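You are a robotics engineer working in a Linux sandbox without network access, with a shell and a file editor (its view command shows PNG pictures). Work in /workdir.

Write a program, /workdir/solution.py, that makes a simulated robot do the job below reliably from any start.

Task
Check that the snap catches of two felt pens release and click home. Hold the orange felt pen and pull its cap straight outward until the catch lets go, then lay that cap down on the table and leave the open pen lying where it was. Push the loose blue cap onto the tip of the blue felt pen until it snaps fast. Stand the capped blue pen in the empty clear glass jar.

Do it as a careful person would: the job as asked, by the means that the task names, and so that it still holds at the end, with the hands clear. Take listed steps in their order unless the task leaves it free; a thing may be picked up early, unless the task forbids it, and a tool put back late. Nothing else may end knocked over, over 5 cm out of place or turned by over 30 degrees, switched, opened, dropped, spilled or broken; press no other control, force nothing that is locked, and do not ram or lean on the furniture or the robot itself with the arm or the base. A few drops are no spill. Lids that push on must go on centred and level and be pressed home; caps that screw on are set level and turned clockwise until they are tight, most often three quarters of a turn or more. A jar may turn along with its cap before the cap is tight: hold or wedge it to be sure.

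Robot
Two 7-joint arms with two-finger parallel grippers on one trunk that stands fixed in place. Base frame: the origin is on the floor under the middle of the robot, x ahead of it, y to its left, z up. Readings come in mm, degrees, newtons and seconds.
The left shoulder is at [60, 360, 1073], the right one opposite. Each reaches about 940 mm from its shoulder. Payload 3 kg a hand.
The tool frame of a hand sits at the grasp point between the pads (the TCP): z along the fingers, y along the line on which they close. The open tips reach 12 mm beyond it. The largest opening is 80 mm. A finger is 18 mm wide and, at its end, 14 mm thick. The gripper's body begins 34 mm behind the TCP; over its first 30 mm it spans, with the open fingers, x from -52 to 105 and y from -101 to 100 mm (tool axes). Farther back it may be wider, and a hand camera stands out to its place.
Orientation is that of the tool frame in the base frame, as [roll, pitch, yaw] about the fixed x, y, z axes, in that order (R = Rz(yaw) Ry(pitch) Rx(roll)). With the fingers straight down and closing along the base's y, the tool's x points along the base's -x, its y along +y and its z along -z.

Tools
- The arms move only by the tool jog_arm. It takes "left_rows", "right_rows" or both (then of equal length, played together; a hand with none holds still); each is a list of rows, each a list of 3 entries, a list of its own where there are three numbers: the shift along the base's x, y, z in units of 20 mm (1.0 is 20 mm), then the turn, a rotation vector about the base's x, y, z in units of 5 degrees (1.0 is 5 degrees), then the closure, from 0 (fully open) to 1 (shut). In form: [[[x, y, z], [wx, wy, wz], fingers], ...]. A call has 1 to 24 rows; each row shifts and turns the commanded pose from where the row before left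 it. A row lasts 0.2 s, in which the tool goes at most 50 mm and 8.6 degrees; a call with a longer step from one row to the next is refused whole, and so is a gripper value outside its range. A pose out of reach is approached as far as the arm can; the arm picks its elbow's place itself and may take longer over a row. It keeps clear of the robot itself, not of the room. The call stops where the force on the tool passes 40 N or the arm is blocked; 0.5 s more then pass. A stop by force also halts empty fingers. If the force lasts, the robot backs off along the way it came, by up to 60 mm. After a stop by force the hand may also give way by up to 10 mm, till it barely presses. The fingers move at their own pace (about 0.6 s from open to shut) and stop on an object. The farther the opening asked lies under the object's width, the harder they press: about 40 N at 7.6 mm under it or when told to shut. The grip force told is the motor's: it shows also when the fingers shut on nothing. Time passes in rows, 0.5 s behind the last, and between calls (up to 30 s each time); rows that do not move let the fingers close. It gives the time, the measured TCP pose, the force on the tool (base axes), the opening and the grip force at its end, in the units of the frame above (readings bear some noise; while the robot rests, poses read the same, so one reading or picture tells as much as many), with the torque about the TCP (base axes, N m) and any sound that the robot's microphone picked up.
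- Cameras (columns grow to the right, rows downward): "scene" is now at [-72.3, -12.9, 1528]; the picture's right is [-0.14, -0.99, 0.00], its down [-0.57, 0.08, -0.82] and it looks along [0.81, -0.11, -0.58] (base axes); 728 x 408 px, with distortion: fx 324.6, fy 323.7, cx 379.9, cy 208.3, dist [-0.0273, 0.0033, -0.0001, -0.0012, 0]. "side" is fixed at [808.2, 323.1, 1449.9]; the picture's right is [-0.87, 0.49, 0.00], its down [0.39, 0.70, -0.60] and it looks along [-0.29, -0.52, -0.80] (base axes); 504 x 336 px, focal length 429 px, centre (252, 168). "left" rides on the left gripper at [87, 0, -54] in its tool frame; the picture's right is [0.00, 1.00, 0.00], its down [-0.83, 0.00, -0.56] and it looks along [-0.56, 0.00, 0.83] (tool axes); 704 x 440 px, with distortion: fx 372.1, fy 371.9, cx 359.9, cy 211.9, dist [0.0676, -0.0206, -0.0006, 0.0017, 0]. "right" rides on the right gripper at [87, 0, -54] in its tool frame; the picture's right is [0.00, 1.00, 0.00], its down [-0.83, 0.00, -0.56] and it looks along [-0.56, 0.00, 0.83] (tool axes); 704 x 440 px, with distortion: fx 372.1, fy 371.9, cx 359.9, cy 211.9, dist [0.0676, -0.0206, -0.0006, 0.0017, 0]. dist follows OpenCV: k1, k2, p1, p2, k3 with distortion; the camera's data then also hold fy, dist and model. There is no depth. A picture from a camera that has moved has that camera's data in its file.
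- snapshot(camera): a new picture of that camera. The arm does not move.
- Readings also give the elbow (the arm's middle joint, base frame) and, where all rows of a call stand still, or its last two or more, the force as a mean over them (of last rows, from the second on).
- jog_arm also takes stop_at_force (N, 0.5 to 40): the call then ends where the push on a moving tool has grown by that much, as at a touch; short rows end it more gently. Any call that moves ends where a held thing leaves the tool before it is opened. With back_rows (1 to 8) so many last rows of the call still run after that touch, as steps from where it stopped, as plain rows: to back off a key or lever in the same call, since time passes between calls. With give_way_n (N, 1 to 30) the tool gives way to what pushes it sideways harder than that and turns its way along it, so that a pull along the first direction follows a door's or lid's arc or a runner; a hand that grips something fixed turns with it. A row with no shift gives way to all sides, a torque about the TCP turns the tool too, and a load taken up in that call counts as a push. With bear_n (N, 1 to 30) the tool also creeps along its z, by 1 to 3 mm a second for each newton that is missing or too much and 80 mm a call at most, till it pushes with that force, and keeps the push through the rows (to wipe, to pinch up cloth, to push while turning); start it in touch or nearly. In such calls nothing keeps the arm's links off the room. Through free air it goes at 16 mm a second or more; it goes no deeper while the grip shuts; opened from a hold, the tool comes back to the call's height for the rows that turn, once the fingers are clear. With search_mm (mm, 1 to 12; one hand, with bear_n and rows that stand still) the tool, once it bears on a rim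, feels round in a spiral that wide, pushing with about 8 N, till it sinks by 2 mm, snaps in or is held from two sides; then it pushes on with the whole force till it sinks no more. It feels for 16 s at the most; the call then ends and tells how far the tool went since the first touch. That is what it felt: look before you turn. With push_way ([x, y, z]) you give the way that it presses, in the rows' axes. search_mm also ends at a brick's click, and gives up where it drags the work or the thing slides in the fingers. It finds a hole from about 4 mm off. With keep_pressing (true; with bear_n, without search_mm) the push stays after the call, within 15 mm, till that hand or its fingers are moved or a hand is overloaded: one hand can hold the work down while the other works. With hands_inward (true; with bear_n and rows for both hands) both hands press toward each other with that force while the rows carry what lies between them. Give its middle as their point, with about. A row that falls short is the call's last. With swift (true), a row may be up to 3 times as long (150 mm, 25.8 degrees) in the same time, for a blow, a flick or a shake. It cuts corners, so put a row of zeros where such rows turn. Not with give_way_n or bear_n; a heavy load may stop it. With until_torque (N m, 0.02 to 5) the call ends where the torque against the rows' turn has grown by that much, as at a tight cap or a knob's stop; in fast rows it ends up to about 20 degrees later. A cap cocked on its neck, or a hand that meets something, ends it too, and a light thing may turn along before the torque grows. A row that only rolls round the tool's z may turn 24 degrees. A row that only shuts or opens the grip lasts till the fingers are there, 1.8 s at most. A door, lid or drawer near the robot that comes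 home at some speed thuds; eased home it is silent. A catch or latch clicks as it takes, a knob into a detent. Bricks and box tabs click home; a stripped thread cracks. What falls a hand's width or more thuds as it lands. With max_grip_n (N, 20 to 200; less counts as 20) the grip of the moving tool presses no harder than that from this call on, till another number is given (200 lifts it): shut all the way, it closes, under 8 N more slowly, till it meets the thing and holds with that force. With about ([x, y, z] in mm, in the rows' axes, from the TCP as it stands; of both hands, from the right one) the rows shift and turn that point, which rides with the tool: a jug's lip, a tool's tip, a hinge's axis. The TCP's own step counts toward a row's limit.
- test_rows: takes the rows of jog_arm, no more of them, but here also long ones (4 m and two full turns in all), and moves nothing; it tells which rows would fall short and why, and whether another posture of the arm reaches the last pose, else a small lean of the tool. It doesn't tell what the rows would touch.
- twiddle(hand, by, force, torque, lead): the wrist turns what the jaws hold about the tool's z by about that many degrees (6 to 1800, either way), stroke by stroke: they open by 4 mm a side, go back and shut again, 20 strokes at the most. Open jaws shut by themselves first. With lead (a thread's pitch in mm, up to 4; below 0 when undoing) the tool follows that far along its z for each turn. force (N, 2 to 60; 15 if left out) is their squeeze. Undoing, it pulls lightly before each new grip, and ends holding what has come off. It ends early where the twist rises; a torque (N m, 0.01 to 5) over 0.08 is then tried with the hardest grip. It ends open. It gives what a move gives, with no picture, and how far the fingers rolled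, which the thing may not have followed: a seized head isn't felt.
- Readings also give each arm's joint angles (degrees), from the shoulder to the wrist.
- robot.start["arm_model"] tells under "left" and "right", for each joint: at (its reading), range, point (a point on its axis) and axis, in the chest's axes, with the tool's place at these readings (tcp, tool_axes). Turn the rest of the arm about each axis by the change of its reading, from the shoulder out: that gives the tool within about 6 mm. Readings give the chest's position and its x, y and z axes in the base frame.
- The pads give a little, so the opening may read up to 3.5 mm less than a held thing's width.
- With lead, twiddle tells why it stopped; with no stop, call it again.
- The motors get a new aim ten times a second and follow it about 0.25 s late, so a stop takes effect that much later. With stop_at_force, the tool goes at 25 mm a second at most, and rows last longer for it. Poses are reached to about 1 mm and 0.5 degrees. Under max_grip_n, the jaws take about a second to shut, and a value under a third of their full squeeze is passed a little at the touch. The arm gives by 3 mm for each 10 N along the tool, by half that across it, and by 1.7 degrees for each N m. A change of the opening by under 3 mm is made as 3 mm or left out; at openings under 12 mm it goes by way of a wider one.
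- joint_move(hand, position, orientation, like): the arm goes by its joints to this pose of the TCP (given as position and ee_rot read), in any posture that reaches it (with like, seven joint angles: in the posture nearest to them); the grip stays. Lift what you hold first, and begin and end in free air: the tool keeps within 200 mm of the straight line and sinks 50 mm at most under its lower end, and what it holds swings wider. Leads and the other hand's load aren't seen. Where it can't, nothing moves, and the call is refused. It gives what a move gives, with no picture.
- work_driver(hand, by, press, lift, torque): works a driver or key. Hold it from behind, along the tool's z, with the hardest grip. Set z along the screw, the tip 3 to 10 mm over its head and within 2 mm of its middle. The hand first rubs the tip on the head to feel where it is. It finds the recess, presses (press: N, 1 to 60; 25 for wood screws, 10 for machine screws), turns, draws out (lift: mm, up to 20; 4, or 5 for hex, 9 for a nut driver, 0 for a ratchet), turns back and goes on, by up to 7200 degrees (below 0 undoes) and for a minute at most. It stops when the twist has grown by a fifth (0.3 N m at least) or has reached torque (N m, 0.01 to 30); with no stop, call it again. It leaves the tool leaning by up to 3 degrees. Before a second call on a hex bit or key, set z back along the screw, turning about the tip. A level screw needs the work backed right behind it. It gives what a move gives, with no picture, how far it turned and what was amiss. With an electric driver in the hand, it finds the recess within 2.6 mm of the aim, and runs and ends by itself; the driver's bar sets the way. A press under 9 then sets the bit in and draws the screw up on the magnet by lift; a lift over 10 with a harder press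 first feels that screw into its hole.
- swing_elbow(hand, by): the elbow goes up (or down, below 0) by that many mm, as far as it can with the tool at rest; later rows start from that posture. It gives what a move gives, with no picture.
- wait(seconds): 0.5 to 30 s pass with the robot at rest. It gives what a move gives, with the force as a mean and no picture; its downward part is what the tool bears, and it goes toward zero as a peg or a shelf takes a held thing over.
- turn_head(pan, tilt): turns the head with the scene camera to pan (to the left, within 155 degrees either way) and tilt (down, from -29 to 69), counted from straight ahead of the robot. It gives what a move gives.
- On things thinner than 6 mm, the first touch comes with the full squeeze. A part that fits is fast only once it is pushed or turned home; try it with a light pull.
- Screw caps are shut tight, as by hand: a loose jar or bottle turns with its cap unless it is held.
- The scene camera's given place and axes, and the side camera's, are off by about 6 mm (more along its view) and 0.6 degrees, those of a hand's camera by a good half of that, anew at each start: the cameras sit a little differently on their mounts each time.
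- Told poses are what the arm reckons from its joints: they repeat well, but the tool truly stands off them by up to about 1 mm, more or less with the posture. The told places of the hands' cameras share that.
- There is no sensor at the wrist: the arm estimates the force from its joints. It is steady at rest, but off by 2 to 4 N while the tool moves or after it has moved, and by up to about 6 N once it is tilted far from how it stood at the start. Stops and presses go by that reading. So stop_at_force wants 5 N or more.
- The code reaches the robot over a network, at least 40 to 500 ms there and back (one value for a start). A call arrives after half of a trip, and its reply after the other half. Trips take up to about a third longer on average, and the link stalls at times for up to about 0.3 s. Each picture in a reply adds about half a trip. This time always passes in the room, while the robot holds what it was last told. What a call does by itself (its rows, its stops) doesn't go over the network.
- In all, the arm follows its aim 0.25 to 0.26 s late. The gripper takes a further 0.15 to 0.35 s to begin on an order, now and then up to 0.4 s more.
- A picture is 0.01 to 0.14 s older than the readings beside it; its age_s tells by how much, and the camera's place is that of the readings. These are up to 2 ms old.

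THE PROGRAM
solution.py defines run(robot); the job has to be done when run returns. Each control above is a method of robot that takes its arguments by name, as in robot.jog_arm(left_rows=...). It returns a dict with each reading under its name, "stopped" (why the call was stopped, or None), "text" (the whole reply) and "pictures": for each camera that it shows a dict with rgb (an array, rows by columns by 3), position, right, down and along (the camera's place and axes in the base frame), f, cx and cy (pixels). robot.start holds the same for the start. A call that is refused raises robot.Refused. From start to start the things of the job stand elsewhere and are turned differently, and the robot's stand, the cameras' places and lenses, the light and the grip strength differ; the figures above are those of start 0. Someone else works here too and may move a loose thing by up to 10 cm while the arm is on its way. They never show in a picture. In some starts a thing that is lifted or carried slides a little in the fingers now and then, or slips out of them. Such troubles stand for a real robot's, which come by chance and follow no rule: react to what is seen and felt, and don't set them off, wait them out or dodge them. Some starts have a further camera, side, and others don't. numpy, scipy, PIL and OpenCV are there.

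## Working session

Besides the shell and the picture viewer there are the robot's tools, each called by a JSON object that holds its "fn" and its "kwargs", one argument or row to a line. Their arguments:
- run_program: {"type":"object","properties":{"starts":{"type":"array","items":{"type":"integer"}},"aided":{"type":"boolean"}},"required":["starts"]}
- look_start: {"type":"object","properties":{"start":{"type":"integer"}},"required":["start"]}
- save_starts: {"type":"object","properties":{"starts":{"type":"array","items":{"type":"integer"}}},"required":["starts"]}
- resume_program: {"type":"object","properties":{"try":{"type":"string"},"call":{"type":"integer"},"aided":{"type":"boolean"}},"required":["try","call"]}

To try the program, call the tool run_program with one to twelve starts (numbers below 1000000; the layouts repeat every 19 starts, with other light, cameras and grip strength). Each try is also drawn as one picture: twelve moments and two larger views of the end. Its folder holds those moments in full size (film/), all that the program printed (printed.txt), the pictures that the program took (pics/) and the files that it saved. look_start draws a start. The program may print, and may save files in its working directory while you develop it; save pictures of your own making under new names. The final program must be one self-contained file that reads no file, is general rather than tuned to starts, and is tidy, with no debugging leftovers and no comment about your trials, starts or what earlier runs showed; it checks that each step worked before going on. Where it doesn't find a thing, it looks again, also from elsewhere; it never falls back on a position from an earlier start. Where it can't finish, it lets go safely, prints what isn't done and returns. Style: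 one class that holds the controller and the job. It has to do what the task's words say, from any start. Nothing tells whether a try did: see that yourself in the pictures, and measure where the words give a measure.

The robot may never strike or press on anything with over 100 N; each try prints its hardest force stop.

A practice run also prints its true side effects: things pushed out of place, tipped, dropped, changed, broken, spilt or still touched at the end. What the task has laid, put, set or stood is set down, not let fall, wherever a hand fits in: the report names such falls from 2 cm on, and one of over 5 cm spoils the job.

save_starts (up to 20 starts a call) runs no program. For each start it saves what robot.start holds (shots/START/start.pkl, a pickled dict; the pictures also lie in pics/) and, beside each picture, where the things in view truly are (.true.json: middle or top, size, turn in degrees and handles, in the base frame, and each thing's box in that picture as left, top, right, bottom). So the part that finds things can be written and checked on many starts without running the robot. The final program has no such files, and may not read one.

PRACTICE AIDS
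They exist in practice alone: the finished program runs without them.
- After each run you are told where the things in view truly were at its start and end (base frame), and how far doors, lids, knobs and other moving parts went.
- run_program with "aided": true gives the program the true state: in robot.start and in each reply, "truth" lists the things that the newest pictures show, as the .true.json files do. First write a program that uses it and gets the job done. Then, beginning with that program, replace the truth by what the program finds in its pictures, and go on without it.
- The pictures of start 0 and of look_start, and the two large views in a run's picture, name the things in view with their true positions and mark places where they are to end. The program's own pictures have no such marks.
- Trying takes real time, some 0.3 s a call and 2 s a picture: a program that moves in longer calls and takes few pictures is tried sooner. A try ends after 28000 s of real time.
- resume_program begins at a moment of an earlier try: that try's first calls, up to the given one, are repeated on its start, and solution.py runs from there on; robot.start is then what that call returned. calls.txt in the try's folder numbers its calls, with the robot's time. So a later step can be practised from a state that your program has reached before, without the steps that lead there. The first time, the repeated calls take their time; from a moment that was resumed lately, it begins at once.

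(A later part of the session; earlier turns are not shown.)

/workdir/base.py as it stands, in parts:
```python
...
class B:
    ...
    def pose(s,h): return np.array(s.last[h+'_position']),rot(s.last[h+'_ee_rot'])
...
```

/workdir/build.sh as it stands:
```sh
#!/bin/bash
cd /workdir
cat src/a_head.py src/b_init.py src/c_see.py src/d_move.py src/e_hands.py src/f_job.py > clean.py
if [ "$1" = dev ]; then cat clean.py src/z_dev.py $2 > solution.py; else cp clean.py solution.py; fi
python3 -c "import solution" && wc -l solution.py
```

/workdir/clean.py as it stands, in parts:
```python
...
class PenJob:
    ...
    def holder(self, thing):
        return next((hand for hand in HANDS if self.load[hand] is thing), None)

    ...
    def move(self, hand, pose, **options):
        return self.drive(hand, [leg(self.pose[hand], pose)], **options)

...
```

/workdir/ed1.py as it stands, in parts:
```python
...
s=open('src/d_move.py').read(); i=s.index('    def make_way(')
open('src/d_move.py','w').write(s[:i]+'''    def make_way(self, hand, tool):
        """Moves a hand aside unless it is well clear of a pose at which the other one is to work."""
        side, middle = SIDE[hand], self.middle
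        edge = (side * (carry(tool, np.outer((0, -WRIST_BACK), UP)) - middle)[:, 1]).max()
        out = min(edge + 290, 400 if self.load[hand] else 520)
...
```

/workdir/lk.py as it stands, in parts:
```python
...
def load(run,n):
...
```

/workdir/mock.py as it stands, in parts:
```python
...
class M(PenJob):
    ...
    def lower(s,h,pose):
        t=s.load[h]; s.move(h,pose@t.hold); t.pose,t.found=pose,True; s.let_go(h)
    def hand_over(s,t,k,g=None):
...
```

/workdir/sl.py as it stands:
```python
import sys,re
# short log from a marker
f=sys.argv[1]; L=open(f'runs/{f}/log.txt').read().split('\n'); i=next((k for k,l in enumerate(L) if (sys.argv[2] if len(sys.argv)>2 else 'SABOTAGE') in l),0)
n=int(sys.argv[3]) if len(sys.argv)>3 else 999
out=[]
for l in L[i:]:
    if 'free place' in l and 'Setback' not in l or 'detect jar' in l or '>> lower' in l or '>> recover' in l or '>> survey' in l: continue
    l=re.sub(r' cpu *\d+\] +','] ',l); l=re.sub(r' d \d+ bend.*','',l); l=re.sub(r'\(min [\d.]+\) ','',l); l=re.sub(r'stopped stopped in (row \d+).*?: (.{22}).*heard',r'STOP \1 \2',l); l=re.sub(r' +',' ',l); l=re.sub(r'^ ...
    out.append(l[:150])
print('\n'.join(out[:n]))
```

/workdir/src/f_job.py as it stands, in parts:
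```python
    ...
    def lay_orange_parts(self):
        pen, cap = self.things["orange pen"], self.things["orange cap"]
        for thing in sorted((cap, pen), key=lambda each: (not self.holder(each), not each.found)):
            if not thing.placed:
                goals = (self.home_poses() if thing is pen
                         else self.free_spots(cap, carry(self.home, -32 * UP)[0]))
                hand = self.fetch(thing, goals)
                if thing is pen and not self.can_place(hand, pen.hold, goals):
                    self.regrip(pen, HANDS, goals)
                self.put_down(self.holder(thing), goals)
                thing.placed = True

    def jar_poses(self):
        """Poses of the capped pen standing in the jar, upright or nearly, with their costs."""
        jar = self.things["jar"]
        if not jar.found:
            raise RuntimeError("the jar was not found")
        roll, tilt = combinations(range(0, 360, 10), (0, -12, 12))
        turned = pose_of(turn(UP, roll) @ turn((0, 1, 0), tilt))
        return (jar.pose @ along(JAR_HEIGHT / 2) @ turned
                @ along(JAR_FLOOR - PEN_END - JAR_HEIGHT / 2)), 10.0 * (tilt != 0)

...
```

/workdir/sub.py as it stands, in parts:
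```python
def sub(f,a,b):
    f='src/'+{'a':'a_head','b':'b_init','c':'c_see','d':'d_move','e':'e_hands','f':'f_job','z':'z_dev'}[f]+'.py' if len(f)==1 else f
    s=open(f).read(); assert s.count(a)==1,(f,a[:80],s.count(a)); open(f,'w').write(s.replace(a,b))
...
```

{"fn": "run_program", "kwargs": {
  "starts": [100,101,102,103,104,105,106,107,108,109,110,111]
}}

```text
start 100: the program ran to its end; ended at 201 s after 140 calls; force stops 0; side effects: none; picture: runs/022_start100/film.png
truly, at the start (base frame, mm): felt pen middle [716.0, 146.0, 727.0], turned -90.0 degrees; felt pen middle [716.0, -150.0, 727.0], turned -90.0 degrees; water jar top [822.0, 60.0, 724.0], turned -42.0 degrees; felt pen lid middle [665.0, 144.0, 728.0], turned -90.0 degrees; felt pen lid middle [700.0, -80.0, 739.0], turned -90.0 degrees; spin art machine on-off key middle [913.0, -371.0, 755.0], slid to -0.0 (shut 0.0, open 4.0); water jar middle [822.0, 60.0, 762.0], turned -42.0 degrees; wooden disc middle [946.0, -152.0, 722.0], turned -90.0 degrees
truly, at the end (base frame, mm): felt pen middle [714.0, 149.0, 727.0], turned -87.0 degrees; felt pen middle [817.0, 62.0, 788.0], turned -59.0 degrees; water jar top [822.0, 60.0, 724.0], turned -42.0 degrees; felt pen lid middle [817.0, 62.0, 840.0], turned -47.0 degrees; felt pen lid middle [696.0, -15.0, 728.0], turned 0.0 degrees; water jar middle [822.0, 60.0, 762.0], turned -42.0 degrees; blank plywood gift tag middle [930.0, 168.0, 721.0], turned -90.0 degrees; wooden disc middle [946.0, -152.0, 722.0], turned -90.0 degrees; spin art machine on-off key middle [913.0, -371.0, 755.0], slid to -0.0 (shut 0.0, open 4.0)
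truly, parts that move: spin art machine on-off key slides from 0 (shut) to 4 (open) mm: -0 at the start, -0 to -0 on the way, -0 at the end; glue gun on-off key slides from 0 (shut) to 4 (open) mm: -0 at the start, -0 to -0 on the way, -0 at the end; spin art machine turntable turns from 0 (shut) to 360 (open) degrees: 0 at the start, 0 to 0 on the way, 0 at the end
The job is done.

start 101: the program ran to its end; ended at 170 s after 147 calls; force stops 0; side effects: none; picture: runs/022_start101/film.png
truly, at the start (base frame, mm): felt pen middle [716.0, 146.0, 727.0], turned -90.0 degrees; felt pen middle [716.0, -150.0, 727.0], turned -90.0 degrees; water jar top [814.0, 17.0, 724.0], turned -39.0 degrees; felt pen lid middle [665.0, 144.0, 728.0], turned -90.0 degrees; felt pen lid middle [700.0, -80.0, 739.0], turned -90.0 degrees; spin art machine on-off key middle [913.0, -371.0, 755.0], slid to -0.0 (shut 0.0, open 4.0); water jar middle [814.0, 17.0, 762.0], turned -39.0 degrees
truly, at the end (base frame, mm): felt pen middle [716.0, 147.0, 727.0], turned -87.0 degrees; felt pen middle [812.0, 18.0, 788.0], turned -61.0 degrees; water jar top [814.0, 17.0, 724.0], turned -39.0 degrees; felt pen lid middle [812.0, 18.0, 840.0], turned -68.0 degrees; felt pen lid middle [698.0, -15.0, 728.0], turned -30.0 degrees; water jar middle [814.0, 17.0, 762.0], turned -39.0 degrees; blank plywood gift tag middle [930.0, 168.0, 721.0], turned -90.0 degrees; spin art machine on-off key middle [913.0, -371.0, 755.0], slid to -0.0 (shut 0.0, open 4.0); wooden disc middle [946.0, -152.0, 722.0], turned -90.0 degrees; scratch art board middle [942.0, 340.0, 721.0], turned -90.0 degrees; rechargeable cell middle [1035.0, -239.0, 768.0], turned -90.0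 degrees; ink pad middle [1022.0, 168.0, 726.0], turned -90.0 degrees; wooden stylus middle [1002.0, 340.0, 724.0], turned -90.0 degrees; craft stick frame middle [970.0, 0.0, 722.0], turned -90.0 degrees
truly, parts that move: spin art machine on-off key slides from 0 (shut) to 4 (open) mm: -0 at the start, -0 to -0 on the way, -0 at the end; glue gun on-off key slides from 0 (shut) to 4 (open) mm: -0 at the start, -0 to -0 on the way, -0 at the end; spin art machine turntable turns from 0 (shut) to 360 (open) degrees: 0 at the start, 0 to 0 on the way, 0 at the end; glue gun trigger slides from 0 (shut) to 8 (open) mm: -0 at the start, -0 to -0 on the way, -0 at the end
The job is done.

start 102: the program ran to its end; ended at 183 s after 140 calls; force stops 0; side effects: none; picture: runs/022_start102/film.png
truly, at the start (base frame, mm): felt pen middle [716.0, 147.0, 727.0], turned -90.0 degrees; felt pen middle [716.0, -150.0, 727.0], turned -90.0 degrees; water jar top [772.0, -63.0, 724.0], turned 65.0 degrees; felt pen lid middle [665.0, 144.0, 728.0], turned -90.0 degrees; water jar middle [772.0, -63.0, 762.0], turned 65.0 degrees; felt pen lid middle [700.0, -80.0, 739.0], turned -90.0 degrees; blank plywood gift tag middle [930.0, 168.0, 721.0], turned -90.0 degrees; scratch art board middle [942.0, 340.0, 721.0], turned -90.0 degrees
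truly, at the end (base frame, mm): felt pen middle [714.0, 146.0, 727.0], turned -87.0 degrees; felt pen middle [770.0, -61.0, 788.0], turned -124.0 degrees; water jar top [772.0, -63.0, 724.0], turned 65.0 degrees; felt pen lid middle [770.0, -61.0, 840.0], turned -109.0 degrees; felt pen lid middle [678.0, 26.0, 728.0], turned -1.0 degrees; water jar middle [772.0, -63.0, 762.0], turned 65.0 degrees; blank plywood gift tag middle [930.0, 168.0, 721.0], turned -90.0 degrees; wooden disc middle [946.0, -152.0, 722.0], turned -90.0 degrees
truly, parts that move: spin art machine turntable turns from 0 (shut) to 360 (open) degrees: 0 at the start, 0 to 0 on the way, 0 at the end; glue gun trigger slides from 0 (shut) to 8 (open) mm: -0 at the start, -0 to -0 on the way, -0 at the end; glue gun on-off key slides from 0 (shut) to 4 (open) mm: -0 at the start, -0 to -0 on the way, -0 at the end; spin art machine on-off key slides from 0 (shut) to 4 (open) mm: -0 at the start, -0 to -0 on the way, -0 at the end
The job is done.

start 103: the program ran to its end; ended at 207 s after 140 calls; force stops 0; side effects: none; picture: runs/022_start103/film.png
truly, at the start (base frame, mm): felt pen middle [666.0, 146.0, 727.0], turned -90.0 degrees; felt pen middle [666.0, -150.0, 727.0], turned -90.0 degrees; water jar top [698.0, 12.0, 724.0], turned -19.0 degrees; felt pen lid middle [615.0, 144.0, 728.0], turned -90.0 degrees; felt pen lid middle [650.0, -80.0, 739.0], turned -90.0 degrees; water jar middle [698.0, 12.0, 762.0], turned -19.0 degrees
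truly, at the end (base frame, mm): felt pen middle [666.0, 146.0, 727.0], turned -86.0 degrees; felt pen middle [699.0, 14.0, 788.0], turned -151.0 degrees; water jar top [698.0, 12.0, 724.0], turned -19.0 degrees; felt pen lid middle [699.0, 14.0, 840.0], turned 157.0 degrees; felt pen lid middle [604.0, -20.0, 728.0], turned -120.0 degrees; water jar middle [698.0, 12.0, 762.0], turned -19.0 degrees; blank plywood gift tag middle [880.0, 168.0, 721.0], turned -90.0 degrees; wooden disc middle [896.0, -152.0, 722.0], turned -90.0 degrees; spin art machine on-off key middle [863.0, -371.0, 755.0], slid to -0.0 (shut 0.0, open 4.0)
truly, parts that move: spin art machine turntable turns from 0 (shut) to 360 (open) degrees: 0 at the start, 0 to 0 on the way, 0 at the end; glue gun on-off key slides from 0 (shut) to 4 (open) mm: -0 at the start, -0 to -0 on the way, -0 at the end; spin art machine on-off key slides from 0 (shut) to 4 (open) mm: -0 at the start, -0 to -0 on the way, -0 at the end
The job is done.

start 104: the program ran to its end; ended at 218 s after 146 calls; force stops 0; side effects: none; picture: runs/022_start104/film.png
truly, at the start (base frame, mm): felt pen middle [666.0, 146.0, 727.0], turned -90.0 degrees; felt pen middle [666.0, -150.0, 727.0], turned -90.0 degrees; water jar top [788.0, 45.0, 724.0], turned 91.0 degrees; felt pen lid middle [615.0, 144.0, 728.0], turned -90.0 degrees; felt pen lid middle [650.0, -80.0, 739.0], turned -90.0 degrees; water jar middle [788.0, 45.0, 762.0], turned 91.0 degrees; spin art machine on-off key middle [863.0, -371.0, 755.0], slid to -0.0 (shut 0.0, open 4.0); wooden disc middle [896.0, -152.0, 722.0], turned -90.0 degrees; blank plywood gift tag middle [880.0, 168.0, 721.0], turned -90.0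 degrees
truly, at the end (base frame, mm): felt pen middle [664.0, 147.0, 727.0], turned -87.0 degrees; felt pen middle [783.0, 47.0, 788.0], turned -69.0 degrees; water jar top [788.0, 45.0, 724.0], turned 91.0 degrees; felt pen lid middle [783.0, 47.0, 840.0], turned -30.0 degrees; water jar middle [788.0, 45.0, 762.0], turned 91.0 degrees; felt pen lid middle [671.0, 31.0, 728.0], turned 60.0 degrees; blank plywood gift tag middle [880.0, 168.0, 721.0], turned -90.0 degrees; spin art machine on-off key middle [863.0, -371.0, 755.0], slid to -0.0 (shut 0.0, open 4.0); wooden disc middle [896.0, -152.0, 722.0], turned -90.0 degrees; scratch art board middle [892.0, 340.0, 721.0], turned -90.0 degrees; rechargeable cell middle [985.0, -239.0, 768.0], turned -90.0 degrees; ink pad middle [972.0, 168.0, 726.0], turned -90.0 degrees; wooden stylus middle [952.0, 340.0, 724.0], turned -90.0 degrees; craft stick frame middle [920.0, 0.0, 722.0], turned -90.0 degrees
truly, parts that move: spin art machine on-off key slides from 0 (shut) to 4 (open) mm: -0 at the start, -0 to -0 on the way, -0 at the end; spin art machine turntable turns from 0 (shut) to 360 (open) degrees: 0 at the start, 0 to 0 on the way, 0 at the end; glue gun on-off key slides from 0 (shut) to 4 (open) mm: -0 at the start, -0 to -0 on the way, -0 at the end; glue gun trigger slides from 0 (shut) to 8 (open) mm: -0 at the start, -0 to -0 on the way, -0 at the end
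The job is done.

start 105: the program ran to its end; ended at 250 s after 198 calls; force stops 0; side effects: none; picture: runs/022_start105/film.png
truly, at the start (base frame, mm): felt pen middle [666.0, 196.0, 727.0], turned -90.0 degrees; felt pen middle [666.0, -100.0, 727.0], turned -90.0 degrees; water jar top [681.0, 110.0, 724.0], turned -145.0 degrees; felt pen lid middle [615.0, 194.0, 728.0], turned -90.0 degrees; felt pen lid middle [650.0, -30.0, 739.0], turned -90.0 degrees; water jar middle [681.0, 110.0, 762.0], turned -145.0 degrees; spin art machine on-off key middle [863.0, -321.0, 755.0], slid to -0.0 (shut 0.0, open 4.0); scratch art board middle [892.0, 390.0, 721.0], turned -90.0 degrees; blank plywood gift tag middle [880.0, 218.0, 721.0], turned -90.0 degrees; wooden disc middle [896.0, -102.0, 722.0], turned -90.0 degrees
truly, at the end (base frame, mm): felt pen middle [675.0, 197.0, 727.0], turned -87.0 degrees; felt pen middle [684.0, 112.0, 788.0], turned -30.0 degrees; water jar top [681.0, 110.0, 724.0], turned -145.0 degrees; felt pen lid middle [684.0, 112.0, 840.0], turned 107.0 degrees; felt pen lid middle [651.0, 264.0, 728.0], turned 60.0 degrees; water jar middle [681.0, 110.0, 762.0], turned -145.0 degrees; blank plywood gift tag middle [880.0, 218.0, 721.0], turned -90.0 degrees; spin art machine on-off key middle [863.0, -321.0, 755.0], slid to -0.0 (shut 0.0, open 4.0); wooden disc middle [896.0, -102.0, 722.0], turned -90.0 degrees; scratch art board middle [892.0, 390.0, 721.0], turned -90.0 degrees; rechargeable cell middle [985.0, -189.0, 768.0], turned -90.0 degrees; ink pad middle [972.0, 218.0, 726.0], turned -90.0 degrees; craft stick frame middle [920.0, 50.0, 722.0], turned -90.0 degrees; wooden stylus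 middle [952.0, 390.0, 724.0], turned -90.0 degrees; spin art machine turntable middle [985.0, -315.0, 758.0], turned to 0.0 degrees (shut 0.0, open 360.0); spin art machine middle [967.0, -306.0, 769.0], turned -90.0 degrees
truly, parts that move: spin art machine on-off key slides from 0 (shut) to 4 (open) mm: -0 at the start, -0 to -0 on the way, -0 at the end; spin art machine turntable turns from 0 (shut) to 360 (open) degrees: 0 at the start, 0 to 0 on the way, 0 at the end; glue gun on-off key slides from 0 (shut) to 4 (open) mm: -0 at the start, -0 to -0 on the way, -0 at the end; glue gun trigger slides from 0 (shut) to 8 (open) mm: -0 at the start, -0 to -0 on the way, -0 at the end; spin art machine paint arm turns from 0 (shut) to 90 (open) degrees: 0 at the start, 0 to 0 on the way, 0 at the end
Setback: the orange cap slipped out of the left hand.
The job is done.

start 106: the program ran to its end; ended at 225 s after 183 calls; force stops 0; side effects: none; picture: runs/022_start106/film.png
truly, at the start (base frame, mm): felt pen middle [666.0, 146.0, 727.0], turned -90.0 degrees; felt pen middle [666.0, -150.0, 727.0], turned -90.0 degrees; water jar top [638.0, 12.0, 724.0], turned 167.0 degrees; felt pen lid middle [650.0, -80.0, 739.0], turned -90.0 degrees; felt pen lid middle [615.0, 144.0, 728.0], turned -90.0 degrees; water jar middle [638.0, 12.0, 762.0], turned 167.0 degrees; spin art machine on-off key middle [863.0, -371.0, 755.0], slid to -0.0 (shut 0.0, open 4.0); wooden disc middle [896.0, -152.0, 722.0], turned -90.0 degrees; rechargeable cell middle [985.0, -239.0, 768.0], turned -90.0 degrees
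truly, at the end (base frame, mm): felt pen middle [666.0, 148.0, 727.0], turned -87.0 degrees; felt pen middle [636.0, 11.0, 788.0], turned -56.0 degrees; water jar top [638.0, 12.0, 724.0], turned 167.0 degrees; felt pen lid middle [611.0, 206.0, 728.0], turned 0.0 degrees; felt pen lid middle [636.0, 11.0, 840.0], turned 69.0 degrees; spin art machine on-off key middle [863.0, -371.0, 755.0], slid to -0.0 (shut 0.0, open 4.0); scratch art board middle [892.0, 340.0, 721.0], turned -90.0 degrees; water jar middle [638.0, 12.0, 762.0], turned 167.0 degrees; blank plywood gift tag middle [880.0, 168.0, 721.0], turned -90.0 degrees
truly, parts that move: spin art machine on-off key slides from 0 (shut) to 4 (open) mm: -0 at the start, -0 to -0 on the way, -0 at the end; spin art machine turntable turns from 0 (shut) to 360 (open) degrees: 0 at the start, 0 to 0 on the way, 0 at the end; glue gun trigger slides from 0 (shut) to 8 (open) mm: -0 at the start, -0 to -0 on the way, -0 at the end; glue gun on-off key slides from 0 (shut) to 4 (open) mm: -0 at the start, -0 to -0 on the way, -0 at the end
Setback: the blue pen slipped out of the right hand.
The job is done.

start 107: the program ran to its end; ended at 369 s after 238 calls; force stops 0; side effects: none; picture: runs/022_start107/film.png
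truly, at the start (base frame, mm): felt pen middle [666.0, 97.0, 727.0], turned -90.0 degrees; felt pen middle [666.0, -200.0, 727.0], turned -90.0 degrees; water jar top [762.0, -84.0, 724.0], turned 102.0 degrees; felt pen lid middle [650.0, -130.0, 739.0], turned -90.0 degrees; felt pen lid middle [615.0, 94.0, 728.0], turned -90.0 degrees; blank plywood gift tag middle [880.0, 118.0, 721.0], turned -90.0 degrees; water jar middle [762.0, -84.0, 762.0], turned 102.0 degrees; scratch art board middle [892.0, 290.0, 721.0], turned -90.0 degrees; wooden stylus middle [952.0, 290.0, 724.0], turned -90.0 degrees; ink pad middle [972.0, 118.0, 726.0], turned -90.0 degrees
truly, at the end (base frame, mm): felt pen middle [665.0, 97.0, 727.0], turned -87.0 degrees; felt pen middle [762.0, -82.0, 788.0], turned 2.0 degrees; water jar top [762.0, -84.0, 724.0], turned 102.0 degrees; felt pen lid middle [762.0, -82.0, 840.0], turned 96.0 degrees; felt pen lid middle [666.0, 7.0, 728.0], turned -90.0 degrees; water jar middle [762.0, -84.0, 762.0], turned 102.0 degrees; blank plywood gift tag middle [880.0, 118.0, 721.0], turned -90.0 degrees; wooden disc middle [896.0, -202.0, 722.0], turned -90.0 degrees
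truly, parts that move: spin art machine on-off key slides from 0 (shut) to 4 (open) mm: -0 at the start, -0 to -0 on the way, -0 at the end; glue gun on-off key slides from 0 (shut) to 4 (open) mm: -0 at the start, -0 to -0 on the way, -0 at the end; spin art machine turntable turns from 0 (shut) to 360 (open) degrees: 0 at the start, 0 to 0 on the way, 0 at the end; glue gun trigger slides from 0 (shut) to 8 (open) mm: -0 at the start, -0 to -0 on the way, -0 at the end
Setback: the blue cap slipped out of the left hand.
Setback: the blue cap slipped out of the left hand.
The job is done.

start 108: the program ran to its end; ended at 190 s after 151 calls; force stops 0; side effects: none; picture: runs/022_start108/film.png
truly, at the start (base frame, mm): felt pen middle [666.0, 147.0, 727.0], turned -90.0 degrees; felt pen middle [666.0, -150.0, 727.0], turned -90.0 degrees; water jar top [705.0, 42.0, 724.0], turned 72.0 degrees; felt pen lid middle [650.0, -80.0, 739.0], turned -90.0 degrees; felt pen lid middle [615.0, 144.0, 728.0], turned -90.0 degrees; water jar middle [705.0, 42.0, 762.0], turned 72.0 degrees; blank plywood gift tag middle [880.0, 168.0, 721.0], turned -90.0 degrees; scratch art board middle [892.0, 340.0, 721.0], turned -90.0 degrees; wooden stylus middle [952.0, 340.0, 724.0], turned -90.0 degrees; ink pad middle [972.0, 168.0, 726.0], turned -90.0 degrees
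truly, at the end (base frame, mm): felt pen middle [661.0, 148.0, 727.0], turned -87.0 degrees; felt pen middle [706.0, 44.0, 788.0], turned -142.0 degrees; water jar top [705.0, 42.0, 724.0], turned 72.0 degrees; felt pen lid middle [706.0, 44.0, 840.0], turned -126.0 degrees; felt pen lid middle [618.0, 19.0, 728.0], turned -30.0 degrees; water jar middle [705.0, 42.0, 762.0], turned 72.0 degrees; blank plywood gift tag middle [880.0, 168.0, 721.0], turned -90.0 degrees; wooden disc middle [896.0, -152.0, 722.0], turned -90.0 degrees
truly, parts that move: spin art machine turntable turns from 0 (shut) to 360 (open) degrees: 0 at the start, 0 to 0 on the way, 0 at the end; glue gun on-off key slides from 0 (shut) to 4 (open) mm: -0 at the start, -0 to -0 on the way, -0 at the end; spin art machine on-off key slides from 0 (shut) to 4 (open) mm: -0 at the start, -0 to -0 on the way, -0 at the end; glue gun trigger slides from 0 (shut) to 8 (open) mm: -0 at the start, -0 to -0 on the way, -0 at the end
Setback: the left hand found no way to set the orange pen down.
The job is done.

start 109: the program ran to its end; ended at 251 s after 186 calls; force stops 0; side effects: none; picture: runs/022_start109/film.png
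truly, at the start (base frame, mm): felt pen middle [716.0, 146.0, 727.0], turned -90.0 degrees; felt pen middle [716.0, -150.0, 727.0], turned -90.0 degrees; water jar top [853.0, -26.0, 724.0], turned 14.0 degrees; felt pen lid middle [700.0, -80.0, 739.0], turned -90.0 degrees; felt pen lid middle [665.0, 144.0, 728.0], turned -90.0 degrees
truly, at the end (base frame, mm): felt pen middle [717.0, 147.0, 727.0], turned -87.0 degrees; felt pen middle [846.0, -24.0, 780.0], turned -89.0 degrees; water jar top [853.0, -26.0, 724.0], turned 14.0 degrees; felt pen lid middle [820.0, -13.0, 824.0], turned -76.0 degrees; felt pen lid middle [697.0, -16.0, 728.0], turned 29.0 degrees; water jar middle [853.0, -26.0, 762.0], turned 14.0 degrees; wooden disc middle [946.0, -152.0, 722.0], turned -90.0 degrees; blank plywood gift tag middle [930.0, 168.0, 721.0], turned -90.0 degrees; spin art machine on-off key middle [913.0, -371.0, 755.0], slid to -0.0 (shut 0.0, open 4.0); craft stick frame middle [970.0, 0.0, 722.0], turned -90.0 degrees
truly, parts that move: spin art machine on-off key slides from 0 (shut) to 4 (open) mm: -0 at the start, -0 to -0 on the way, -0 at the end; spin art machine turntable turns from 0 (shut) to 360 (open) degrees: 0 at the start, 0 to 0 on the way, 0 at the end; glue gun trigger slides from 0 (shut) to 8 (open) mm: -0 at the start, -0 to -0 on the way, -0 at the end; spin art machine paint arm turns from 0 (shut) to 90 (open) degrees: 0 at the start, 0 to 0 on the way, 0 at the end; glue gun on-off key slides from 0 (shut) to 4 (open) mm: -0 at the start, -0 to -0 on the way, -0 at the end; spin art machine red paint pump slides from 0 (shut) to 4 (open) mm: -0 at the start, -0 to -0 on the way, -0 at the end
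Setback: the blue cap slipped out of the left hand.
The job is done.

start 110: the program ran to its end; ended at 261 s after 180 calls; force stops 0; side effects: none; picture: runs/022_start110/film.png
truly, at the start (base frame, mm): felt pen middle [716.0, 96.0, 727.0], turned -90.0 degrees; felt pen middle [716.0, -200.0, 727.0], turned -90.0 degrees; water jar top [674.0, -60.0, 724.0], turned 163.0 degrees; felt pen lid middle [665.0, 94.0, 728.0], turned -90.0 degrees; felt pen lid middle [700.0, -130.0, 739.0], turned -90.0 degrees; water jar middle [674.0, -60.0, 762.0], turned 163.0 degrees
truly, at the end (base frame, mm): felt pen middle [714.0, 98.0, 727.0], turned -87.0 degrees; felt pen middle [675.0, -61.0, 788.0], turned -169.0 degrees; water jar top [674.0, -60.0, 724.0], turned 163.0 degrees; felt pen lid middle [675.0, -61.0, 840.0], turned -33.0 degrees; water jar middle [674.0, -60.0, 762.0], turned 163.0 degrees; felt pen lid middle [698.0, 38.0, 728.0], turned 120.0 degrees; wooden disc middle [946.0, -202.0, 722.0], turned -90.0 degrees; blank plywood gift tag middle [930.0, 118.0, 721.0], turned -90.0 degrees; craft stick frame middle [970.0, -50.0, 722.0], turned -90.0 degrees
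truly, parts that move: spin art machine on-off key slides from 0 (shut) to 4 (open) mm: -0 at the start, -0 to -0 on the way, -0 at the end; glue gun trigger slides from 0 (shut) to 8 (open) mm: -0 at the start, -0 to -0 on the way, -0 at the end; glue gun on-off key slides from 0 (shut) to 4 (open) mm: -0 at the start, -0 to -0 on the way, -0 at the end; spin art machine turntable turns from 0 (shut) to 360 (open) degrees: 0 at the start, 0 to 0 on the way, 0 at the end
The job is done.

start 111: the program ran to its end; ended at 200 s after 163 calls; force stops 0; side effects: none; picture: runs/022_start111/film.png
truly, at the start (base frame, mm): felt pen middle [716.0, 146.0, 727.0], turned -90.0 degrees; felt pen middle [716.0, -150.0, 727.0], turned -90.0 degrees; water jar top [689.0, -5.0, 724.0], turned 16.0 degrees; felt pen lid middle [700.0, -80.0, 739.0], turned -90.0 degrees; water jar middle [689.0, -5.0, 762.0], turned 16.0 degrees; felt pen lid middle [665.0, 144.0, 728.0], turned -90.0 degrees
truly, at the end (base frame, mm): felt pen middle [715.0, 146.0, 727.0], turned -87.0 degrees; felt pen middle [692.0, -7.0, 788.0], turned -164.0 degrees; water jar top [689.0, -5.0, 724.0], turned 16.0 degrees; felt pen lid middle [692.0, -6.0, 840.0], turned -41.0 degrees; felt pen lid middle [653.0, 81.0, 728.0], turned -120.0 degrees; water jar middle [689.0, -5.0, 762.0], turned 16.0 degrees; blank plywood gift tag middle [930.0, 168.0, 721.0], turned -90.0 degrees; wooden disc middle [946.0, -152.0, 722.0], turned -90.0 degrees; spin art machine on-off key middle [913.0, -371.0, 755.0], slid to -0.0 (shut 0.0, open 4.0)
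truly, parts that move: spin art machine on-off key slides from 0 (shut) to 4 (open) mm: -0 at the start, -0 to -0 on the way, -0 at the end; glue gun on-off key slides from 0 (shut) to 4 (open) mm: -0 at the start, -0 to -0 on the way, -0 at the end; spin art machine turntable turns from 0 (shut) to 360 (open) degrees: 0 at the start, 0 to 0 on the way, 0 at the end; glue gun trigger slides from 0 (shut) to 8 (open) mm: -0 at the start, -0 to -0 on the way, -0 at the end
The job is done.
```

```bash
cd /workdir; python3 sl.py 022_start108 'pull_cap_off' 42 | cut -c1-175; echo; python3 sl.py 022_start109 'stand_in_jar' 40 | cut -c1-175
```

```text
[#10] >> pull_cap_off
[#10] >> pick left orange pen
[#13] travel left to the orange pen cost 6.5 [604. 142. 835.] z [ 0.34 0.02 -0.94] x [-0.94 -0.05 -0.34]
[#14] there True orange pen at [668.1 145.7 726.4] ax [-1. -0.06 0. ] table 721.6
[#16] travel left to the orange pen cost 7.7 [630. 145. 778.] z [ 0.34 0.02 -0.94] x [-0.94 -0.05 -0.34]
[#17] there True orange pen at [668.3 145.5 726.9] ax [-1. -0.06 0. ] table 718.7
[#21] seized left 12.5 29.7 off [-0.1 0.3 -0.7 -0.4 -0.1 0.2]
[#23] inspect left orange pen sup 0.84 change [ 0.2 -0. -2.5 0. 0.9 0. ] at [666.9 145.2 773.1] ax [-1. -0.06 0.01]
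[#23] >> meet left
[#28] travel left to meet the other cost 11.4 [638. -43. 862.] z [ 0.08 -0.91 -0.4 ] x [-0.44 -0.4 0.81]
[#31] travel right to the other's orange pen cost 7.7 [ 623. -112. 913.] z [ 0.01 0.94 -0.33] x [-0.46 0.3 0.83]
[#32] inspect left orange pen sup 0.96 change [ 0.1 -0.1 2.6 0. 2.4 0. ] at [647.4 -52.8 840.2] ax [-0.44 -0. 0.9 ]
[#33] sight right [-0.3 0.3 -1.1 0.2 -0.3 0.1] at [647.2 -52.3 839.2] ax [-0.44 -0.01 0.9 ]
[#35] sight right [-0.2 -0.4 -1.6 0.2 -0.3 0.1] at [647.4 -52.9 839. ] ax [-0.44 -0.01 0.9 ]
[#39] seized right 15.2 29.4 off [-0.3 0.3 -0.6 -0.2 0.2 -0.3]
[#40] stopped None heard pop
[#40] shift 40.0 [0.6, -0.6, 3.6] [-2.2, 1.3, 0.8]
[#41] >> put_down left
Setback: the left hand found no way to set the orange pen down.
[#43] >> disentangle left
[#54] >> put_down left
[#56] travel left to set the orange pen down cost 2.3 [638. 144. 781.] z [ 0.4 0.03 -0.92] x [-0.92 -0.05 -0.4 ]
[#57] inspect left orange pen sup 0.39 change [-1.2 0.1 -1.1 -0.2 -0.9 -0.4] at [660.8 144.3 773.1] ax [-1. -0.06 -0.02]
[#60] STOP row 8 the force on the tool None
[#60] let go left [636.9 144.5 737.1] [1.4, 1.4, 2.6] [629. 144.1 729. ]
[#63] there True orange pen at [663.2 147.6 726.6] ax [-1. -0.05 0. ] table 719.2
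[#63] >> put_down right
[#67] travel right to set the orange cap down cost 3.2 [606. 19. 782.] z [ 0.17 0.3 -0.94] x [-0.47 -0.81 -0.35]
[#68] inspect right orange cap sup 1.00 change [ 0.7 -0.1 -0.4 -0. 0.7 -0.1] at [608.4 23.8 773.6] ax [-0.5 -0.87 0.01]
[#71] STOP row 9 the force on the tool None
[#71] let go right [605.7 20.6 736.7] [-1.8, 0.1, 2.6] [618.6 42.8 728.2]
[#74] there True orange cap at [617.7 19.5 727.4] ax [-0.5 -0.86 0. ] table 719.6
[#80] detect blue pen 1.0 at [ 667.3 -152.3 726.6] ax [-1. -0. -0.]
[#80] detect blue cap 1.0 at [651.4 -82.1 738.8] ax [0. 0. 1.]
[#80] detect orange pen 1.0 at [659.2 151.2 726.6] ax [-1. -0.05 0. ]
[#80] detect orange cap 1.0 at [616.4 20. 728.2] ax [ 0.49 0.87 -0. ]
[#80] >> push_cap_on
[#80] >> pick left blue cap
[#84] travel left to the blue cap cost 3.2 [640. -46. 847.] z [ 0.08 -0.33 -0.94] x [-0.24 0.91 -0.34]
[#85] there True blue cap at [650.4 -80. 741. ] ax [0. 0. 1.] table 719.6
[#87] travel left to the blue cap cost 2.7 [646. -65. 794.] z [ 0.09 -0.33 -0.94] x [-0.25 0.91 -0.34]
[#88] there True blue cap at [650.5 -81.5 739.5] ax [-0. 0. 1.] table 719.6

[#163] >> stand_in_jar
[#164] inspect left blue pen sup 0.90 change [ 0.9 -0.1 -0.6 0.2 2. -0.1] at [714.2 -20.8 831.2] ax [-0.45 0.44 0.77]
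[#168] travel left to set the blue pen down cost 12.2 [836. -17. 956.] z [ 0.46 -0.27 -0.84] x [-0.73 0.42 -0.54]
[#169] inspect left blue pen sup 0.90 change [-2.2 -0.1 3. -0.1 1.2 0. ] at [849.1 -24.2 895.2] ax [-0.17 0.09 0.98]
[#169] there True jar at [853.4 -25.8 763.2] ax [-0. 0. 1.] table 719.4
[#171] inspect left blue pen sup 0.90 change [-0.1 -0. 0.1 0. 0.1 -0. ] at [848.8 -23.4 882.8] ax [-0.17 0.1 0.98]
[#171] there True jar at [851.4 -25. 764.8] ax [-0. 0. 1.] table 719.4
[#173] inspect left blue pen sup 0.92 change [-0. 0. 0.1 -0. 0. 0. ] at [847. -22.6 849.2] ax [-0.18 0.11 0.98]
[#173] there True jar at [849.3 -23.7 765.1] ax [-0. 0. 1.] table 719.4
[#175] inspect left blue pen sup 0.86 change [-0.2 -0. 0.2 -0. 0.2 0. ] at [845. -21.9 810.2] ax [-0.18 0.1 0.98]
[#175] there True jar at [849.2 -23.3 764.7] ax [-0. 0. 1.] table 719.4
[#178] STOP row 14 the force on the tool None
[#178] let go left [830.1 -11.6 847.1] [1.9, 1.8, -1.0] [839.5 -17.2 817.4]
[#180] >> check_result
[#186] detect orange pen 1.0 at [720.4 151.3 727.1] ax [-1. -0.06 -0. ]
[#186] detect orange cap 1.0 at [699.1 -13.3 728.2] ax [-0.48 0.88 -0. ]
[#186] in jar True at [841.3 -25.9 780.5] ax [-0.41 0.26 0.87]
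The job is done.
```

View /workdir/runs/022_start109/film.png

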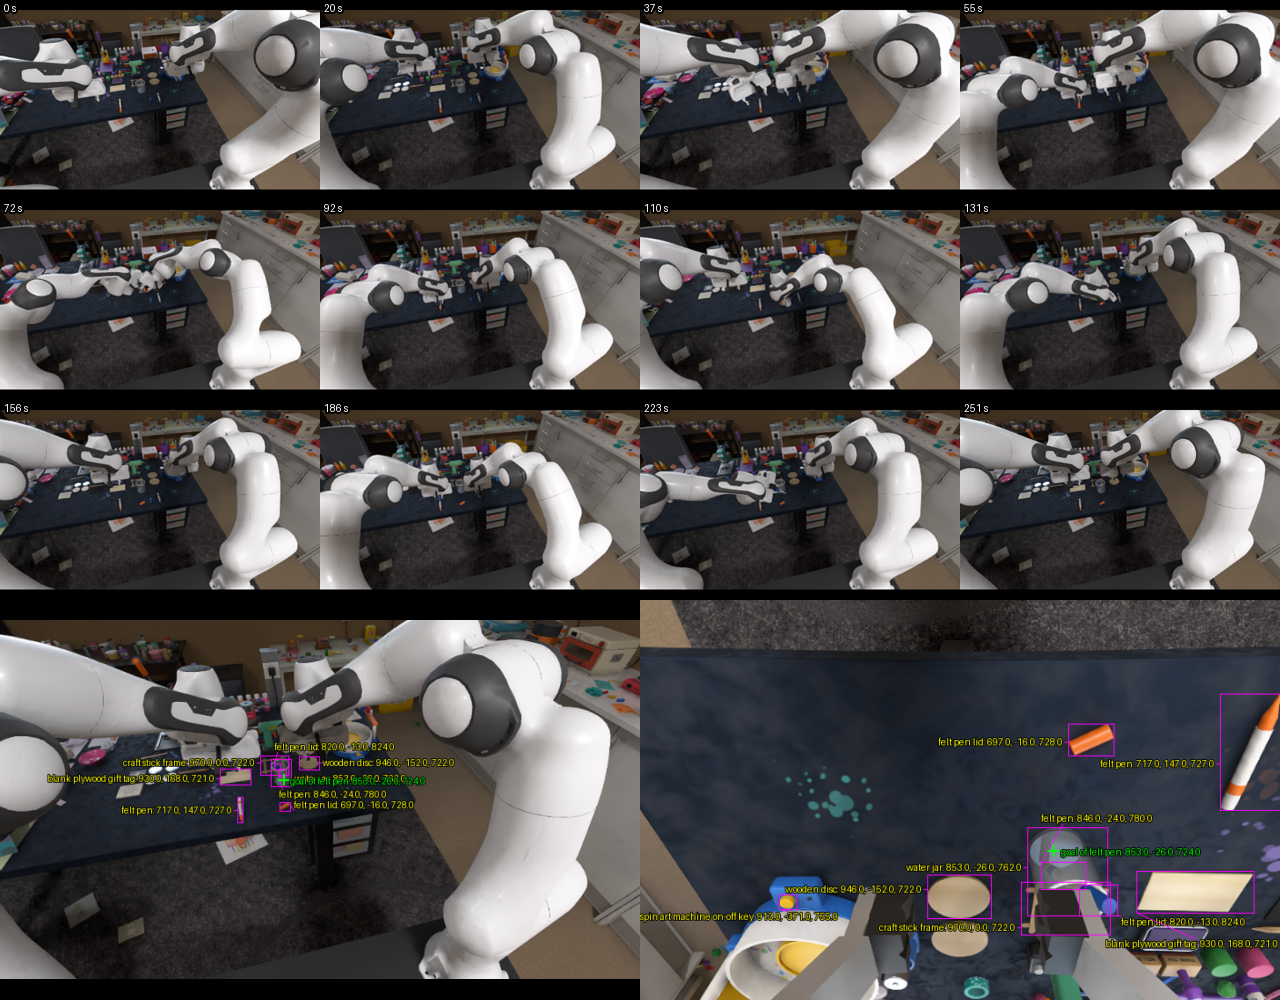

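```bash
cd /workdir; cat > ed7.py <<'E'
from sub import *
sub('f','''        for thing in sorted((cap, pen), key=lambda each: (not self.holder(each), not each.found)):
''','''        for thing in sorted((cap, pen), key=lambda each: 0 if self.holder(each) else 1 if each.found else 2):
''')
sub('mock.py','''        t=s.load[h]; s.move(h,pose@t.hold);''','''        t=s.load[h]; s.log.append(t.name[0]+t.name[-3:]+(' TILT' if .5<pose[2,2]<.99 else '')); s.move(h,pose@t.hold);''')
E
python3 ed7.py; ./build.sh; python3 mock.py $(seq 0 18) | cut -c1-150; sed -i 's/10.0 \* (tilt != 0)/20.0 * (tilt != 0)/' src/f_job.py; ./build.sh; python3 mock.py $(seq 0 18) | cut -c1-150; grep -h "in jar" runs/01[89]*/log.txt runs/02[012]*/log.txt | grep -v "1.  *\]" | grep -v " 0.99\]" | cut -c1-120
```

```text
1535 solution.py
The job is done.
0 l:2 l:2 l:4 r:2 r:2 ocap l:1 open l:5 l:5 r:5 r:4 r:3 l:2 l:1 bpen sim 126s calls 71 cpu 3s
The job is done.
1 l:8 l:8 l:10 r:6 r:3 ocap l:2 open l:3 l:3 r:2 r:2 r:3 l:1 l:0 bpen sim 145s calls 73 cpu 3s
The job is done.
2 l:3 l:2 l:5 r:3 r:3 ocap l:2 open l:3 l:3 r:3 r:2 r:4 l:2 l:0 bpen sim 142s calls 74 cpu 3s
The job is done.
3 l:2 l:2 l:4 r:3 r:2 ocap l:1 open r:2 r:2 PASS r:3 bpen l:4 l:4 r:3 r:2 l:1 r:1 r:0 bpen sim 151s calls 85 cpu 4s
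The job is done.
4 l:2 l:2 l:4 r:2 r:2 ocap l:1 open r:2 r:2 PASS r:3 bpen l:4 l:4 r:3 r:3 l:1 r:1 r:1 bpen sim 151s calls 85 cpu 4s
The job is done.
5 l:2 l:2 l:4 r:2 r:3 ocap l:1 open l:4 l:3 r:2 r:2 r:3 l:1 l:1 bpen sim 130s calls 70 cpu 3s
The job is done.
6 l:2 l:2 l:4 r:2 r:3 ocap l:1 open l:4 l:4 r:2 r:2 r:3 l:1 l:1 bpen sim 123s calls 70 cpu 3s
The job is done.
7 l:2 l:2 l:4 r:2 r:3 ocap l:1 open l:5 l:4 r:6 r:5 r:3 l:2 l:1 bpen sim 134s calls 71 cpu 3s
The job is done.
8 l:5 l:5 l:11 r:5 r:3 ocap l:1 open l:4 l:4 r:2 r:2 r:3 l:1 l:0 bpen sim 125s calls 70 cpu 3s
The job is done.
9 l:2 l:2 l:4 r:2 r:3 ocap l:1 open l:3 l:3 r:2 r:2 r:3 l:1 l:0 bpen sim 131s calls 70 cpu 3s
The job is done.
10 l:10 l:10 l:16 r:14 l:2 ocap PASS r:5 open l:16 l:15 l:8 open l:2 l:2 r:2 r:2 r:3 l:1 l:0 bpen sim 165s calls 85 cpu 6s
The job is done.
11 l:2 l:2 l:4 r:2 r:12 ocap l:2 open l:6 l:5 r:2 r:2 r:3 l:1 l:0 bpen sim 139s calls 72 cpu 3s
The job is done.
12 l:2 l:2 l:4 r:2 r:2 ocap l:1 open l:5 l:5 r:2 r:2 r:3 l:1 l:1 bpen sim 124s calls 70 cpu 3s
The job is done.
13 l:6 l:5 l:11 r:7 r:3 ocap l:2 open l:3 l:3 r:2 r:2 r:3 l:1 l:0 bpen sim 133s calls 71 cpu 3s
The job is done.
14 l:2 l:2 l:4 r:3 r:3 ocap l:1 open r:2 r:2 PASS r:3 bpen l:3 l:3 r:5 r:4 l:1 r:1 r:1 bpen sim 158s calls 85 cpu 3s
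The job is done.
15 l:2 l:2 l:4 r:2 r:5 ocap l:3 open r:2 r:2 PASS r:5 bpen l:3 l:3 r:4 r:3 l:1 r:1 r:0 bpen sim 153s calls 84 cpu 3s
The job is done.
16 l:2 l:2 l:4 r:2 r:6 ocap l:1 open l:11 l:11 r:2 r:2 r:3 l:1 l:0 bpen sim 135s calls 71 cpu 3s
The job is done.
17 l:2 l:2 l:4 r:2 r:3 ocap l:1 open l:10 l:10 r:2 r:2 r:3 l:2 l:7 bpen sim 129s calls 70 cpu 3s
The job is done.
18 l:2 l:2 l:4 r:3 r:3 ocap l:2 open l:2 l:2 r:2 r:2 r:3 l:1 l:0 bpen sim 123s calls 70 cpu 3s
1535 solution.py
The job is done.
0 l:2 l:2 l:4 r:2 r:2 ocap l:1 open l:5 l:5 r:5 r:4 r:3 l:2 l:1 bpen sim 126s calls 71 cpu 3s
The job is done.
1 l:8 l:8 l:10 r:6 r:3 ocap l:2 open l:3 l:3 r:2 r:2 r:3 l:1 l:0 bpen sim 145s calls 73 cpu 3s
The job is done.
2 l:3 l:2 l:5 r:3 r:3 ocap l:2 open l:3 l:3 r:3 r:2 r:4 l:2 l:0 bpen sim 142s calls 74 cpu 3s
The job is done.
3 l:2 l:2 l:4 r:3 r:2 ocap l:1 open r:2 r:2 PASS r:3 bpen l:4 l:4 r:3 r:2 l:1 r:1 r:0 bpen sim 151s calls 85 cpu 3s
The job is done.
4 l:2 l:2 l:4 r:2 r:2 ocap l:1 open r:2 r:2 PASS r:3 bpen l:4 l:4 r:3 r:3 l:1 r:1 r:1 bpen sim 151s calls 85 cpu 4s
The job is done.
5 l:2 l:2 l:4 r:2 r:3 ocap l:1 open l:4 l:3 r:2 r:2 r:3 l:1 l:1 bpen sim 130s calls 70 cpu 3s
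The job is done.
6 l:2 l:2 l:4 r:2 r:3 ocap l:1 open l:4 l:4 r:2 r:2 r:3 l:1 l:1 bpen sim 123s calls 70 cpu 3s
The job is done.
7 l:2 l:2 l:4 r:2 r:3 ocap l:1 open l:5 l:4 r:6 r:5 r:3 l:2 l:1 bpen sim 134s calls 71 cpu 2s
The job is done.
8 l:5 l:5 l:11 r:5 r:3 ocap l:1 open l:4 l:4 r:2 r:2 r:3 l:1 l:0 bpen sim 125s calls 70 cpu 3s
The job is done.
9 l:2 l:2 l:4 r:2 r:3 ocap l:1 open l:3 l:3 r:2 r:2 r:3 l:1 l:0 bpen sim 131s calls 70 cpu 3s
The job is done.
10 l:10 l:10 l:16 r:14 l:2 ocap PASS r:5 open l:16 l:15 l:8 open l:2 l:2 r:2 r:2 r:3 l:1 l:0 bpen sim 165s calls 85 cpu 6s
The job is done.
11 l:2 l:2 l:4 r:2 r:12 ocap l:2 open l:6 l:5 r:2 r:2 r:3 l:1 l:0 bpen sim 139s calls 72 cpu 3s
The job is done.
12 l:2 l:2 l:4 r:2 r:2 ocap l:1 open l:5 l:5 r:2 r:2 r:3 l:1 l:1 bpen sim 124s calls 70 cpu 3s
The job is done.
13 l:6 l:5 l:11 r:7 r:3 ocap l:2 open l:3 l:3 r:2 r:2 r:3 l:1 l:0 bpen sim 133s calls 71 cpu 3s
The job is done.
14 l:2 l:2 l:4 r:3 r:3 ocap l:1 open r:2 r:2 PASS r:3 bpen l:3 l:3 r:5 r:4 l:1 r:1 r:1 bpen sim 158s calls 85 cpu 3s
The job is done.
15 l:2 l:2 l:4 r:2 r:5 ocap l:3 open r:2 r:2 PASS r:5 bpen l:3 l:3 r:4 r:3 l:1 r:1 r:0 bpen sim 153s calls 84 cpu 4s
The job is done.
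16 l:2 l:2 l:4 r:2 r:6 ocap l:1 open l:11 l:11 r:2 r:2 r:3 l:1 l:0 bpen sim 135s calls 71 cpu 3s
The job is done.
17 l:2 l:2 l:4 r:2 r:3 ocap l:1 open l:10 l:10 r:2 r:2 r:3 l:2 l:7 bpen sim 129s calls 70 cpu 3s
The job is done.
18 l:2 l:2 l:4 r:3 r:3 ocap l:2 open l:2 l:2 r:2 r:2 r:3 l:1 l:0 bpen sim 123s calls 70 cpu 3s
[ 165.1 #142 cpu   17]    in jar True at [844.7 -23.6 785.8] ax [-0.54  0.21  0.82]
[ 196.6 #165 cpu   19]    in jar False at [ 842.1 -200.1  791.8] ax [-0. -0.  1.]
[ 175.0 #152 cpu   16]    in jar True at [827.9  63.1 789. ] ax [-0.18 -0.05  0.98]
[ 151.9 #139 cpu   15]    in jar True at [812.5  25.5 793.8] ax [-0.17 -0.1   0.98]
[ 170.8 #141 cpu   15]    in jar True at [769.3 -59.4 788.4] ax [-0. -0.  1.]
[ 253.4 #174 cpu   20]    in jar False at [848.9 -27.4 790.2] ax [-0. -0.  1.]
[ 364.6 #292 cpu   44]    in jar False at [629.   72.3 931.1] ax [ 0.56 -0.69  0.46]
[ 213.2 #164 cpu   22]    in jar False at [784.6  48.8 785.2] ax [-0. -0.  1.]
[ 384.9 #322 cpu   49]    in jar False at [741.2 217.2 792.2] ax [-0. -0.  1.]
[ 294.9 #217 cpu   35]    in jar False at [850.2 -24.4 790. ] ax [-0.  0.  1.]
[ 165.2 #141 cpu   18]    in jar False at [811.3  18.  790.7] ax [-0. -0.  1.]
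[ 210.2 #140 cpu   17]    in jar False at [784.8  47.3 791.1] ax [-0.  0.  1.]
[ 250.5 #186 cpu   28]    in jar True at [841.3 -25.9 780.5] ax [-0.41  0.26  0.87]
```

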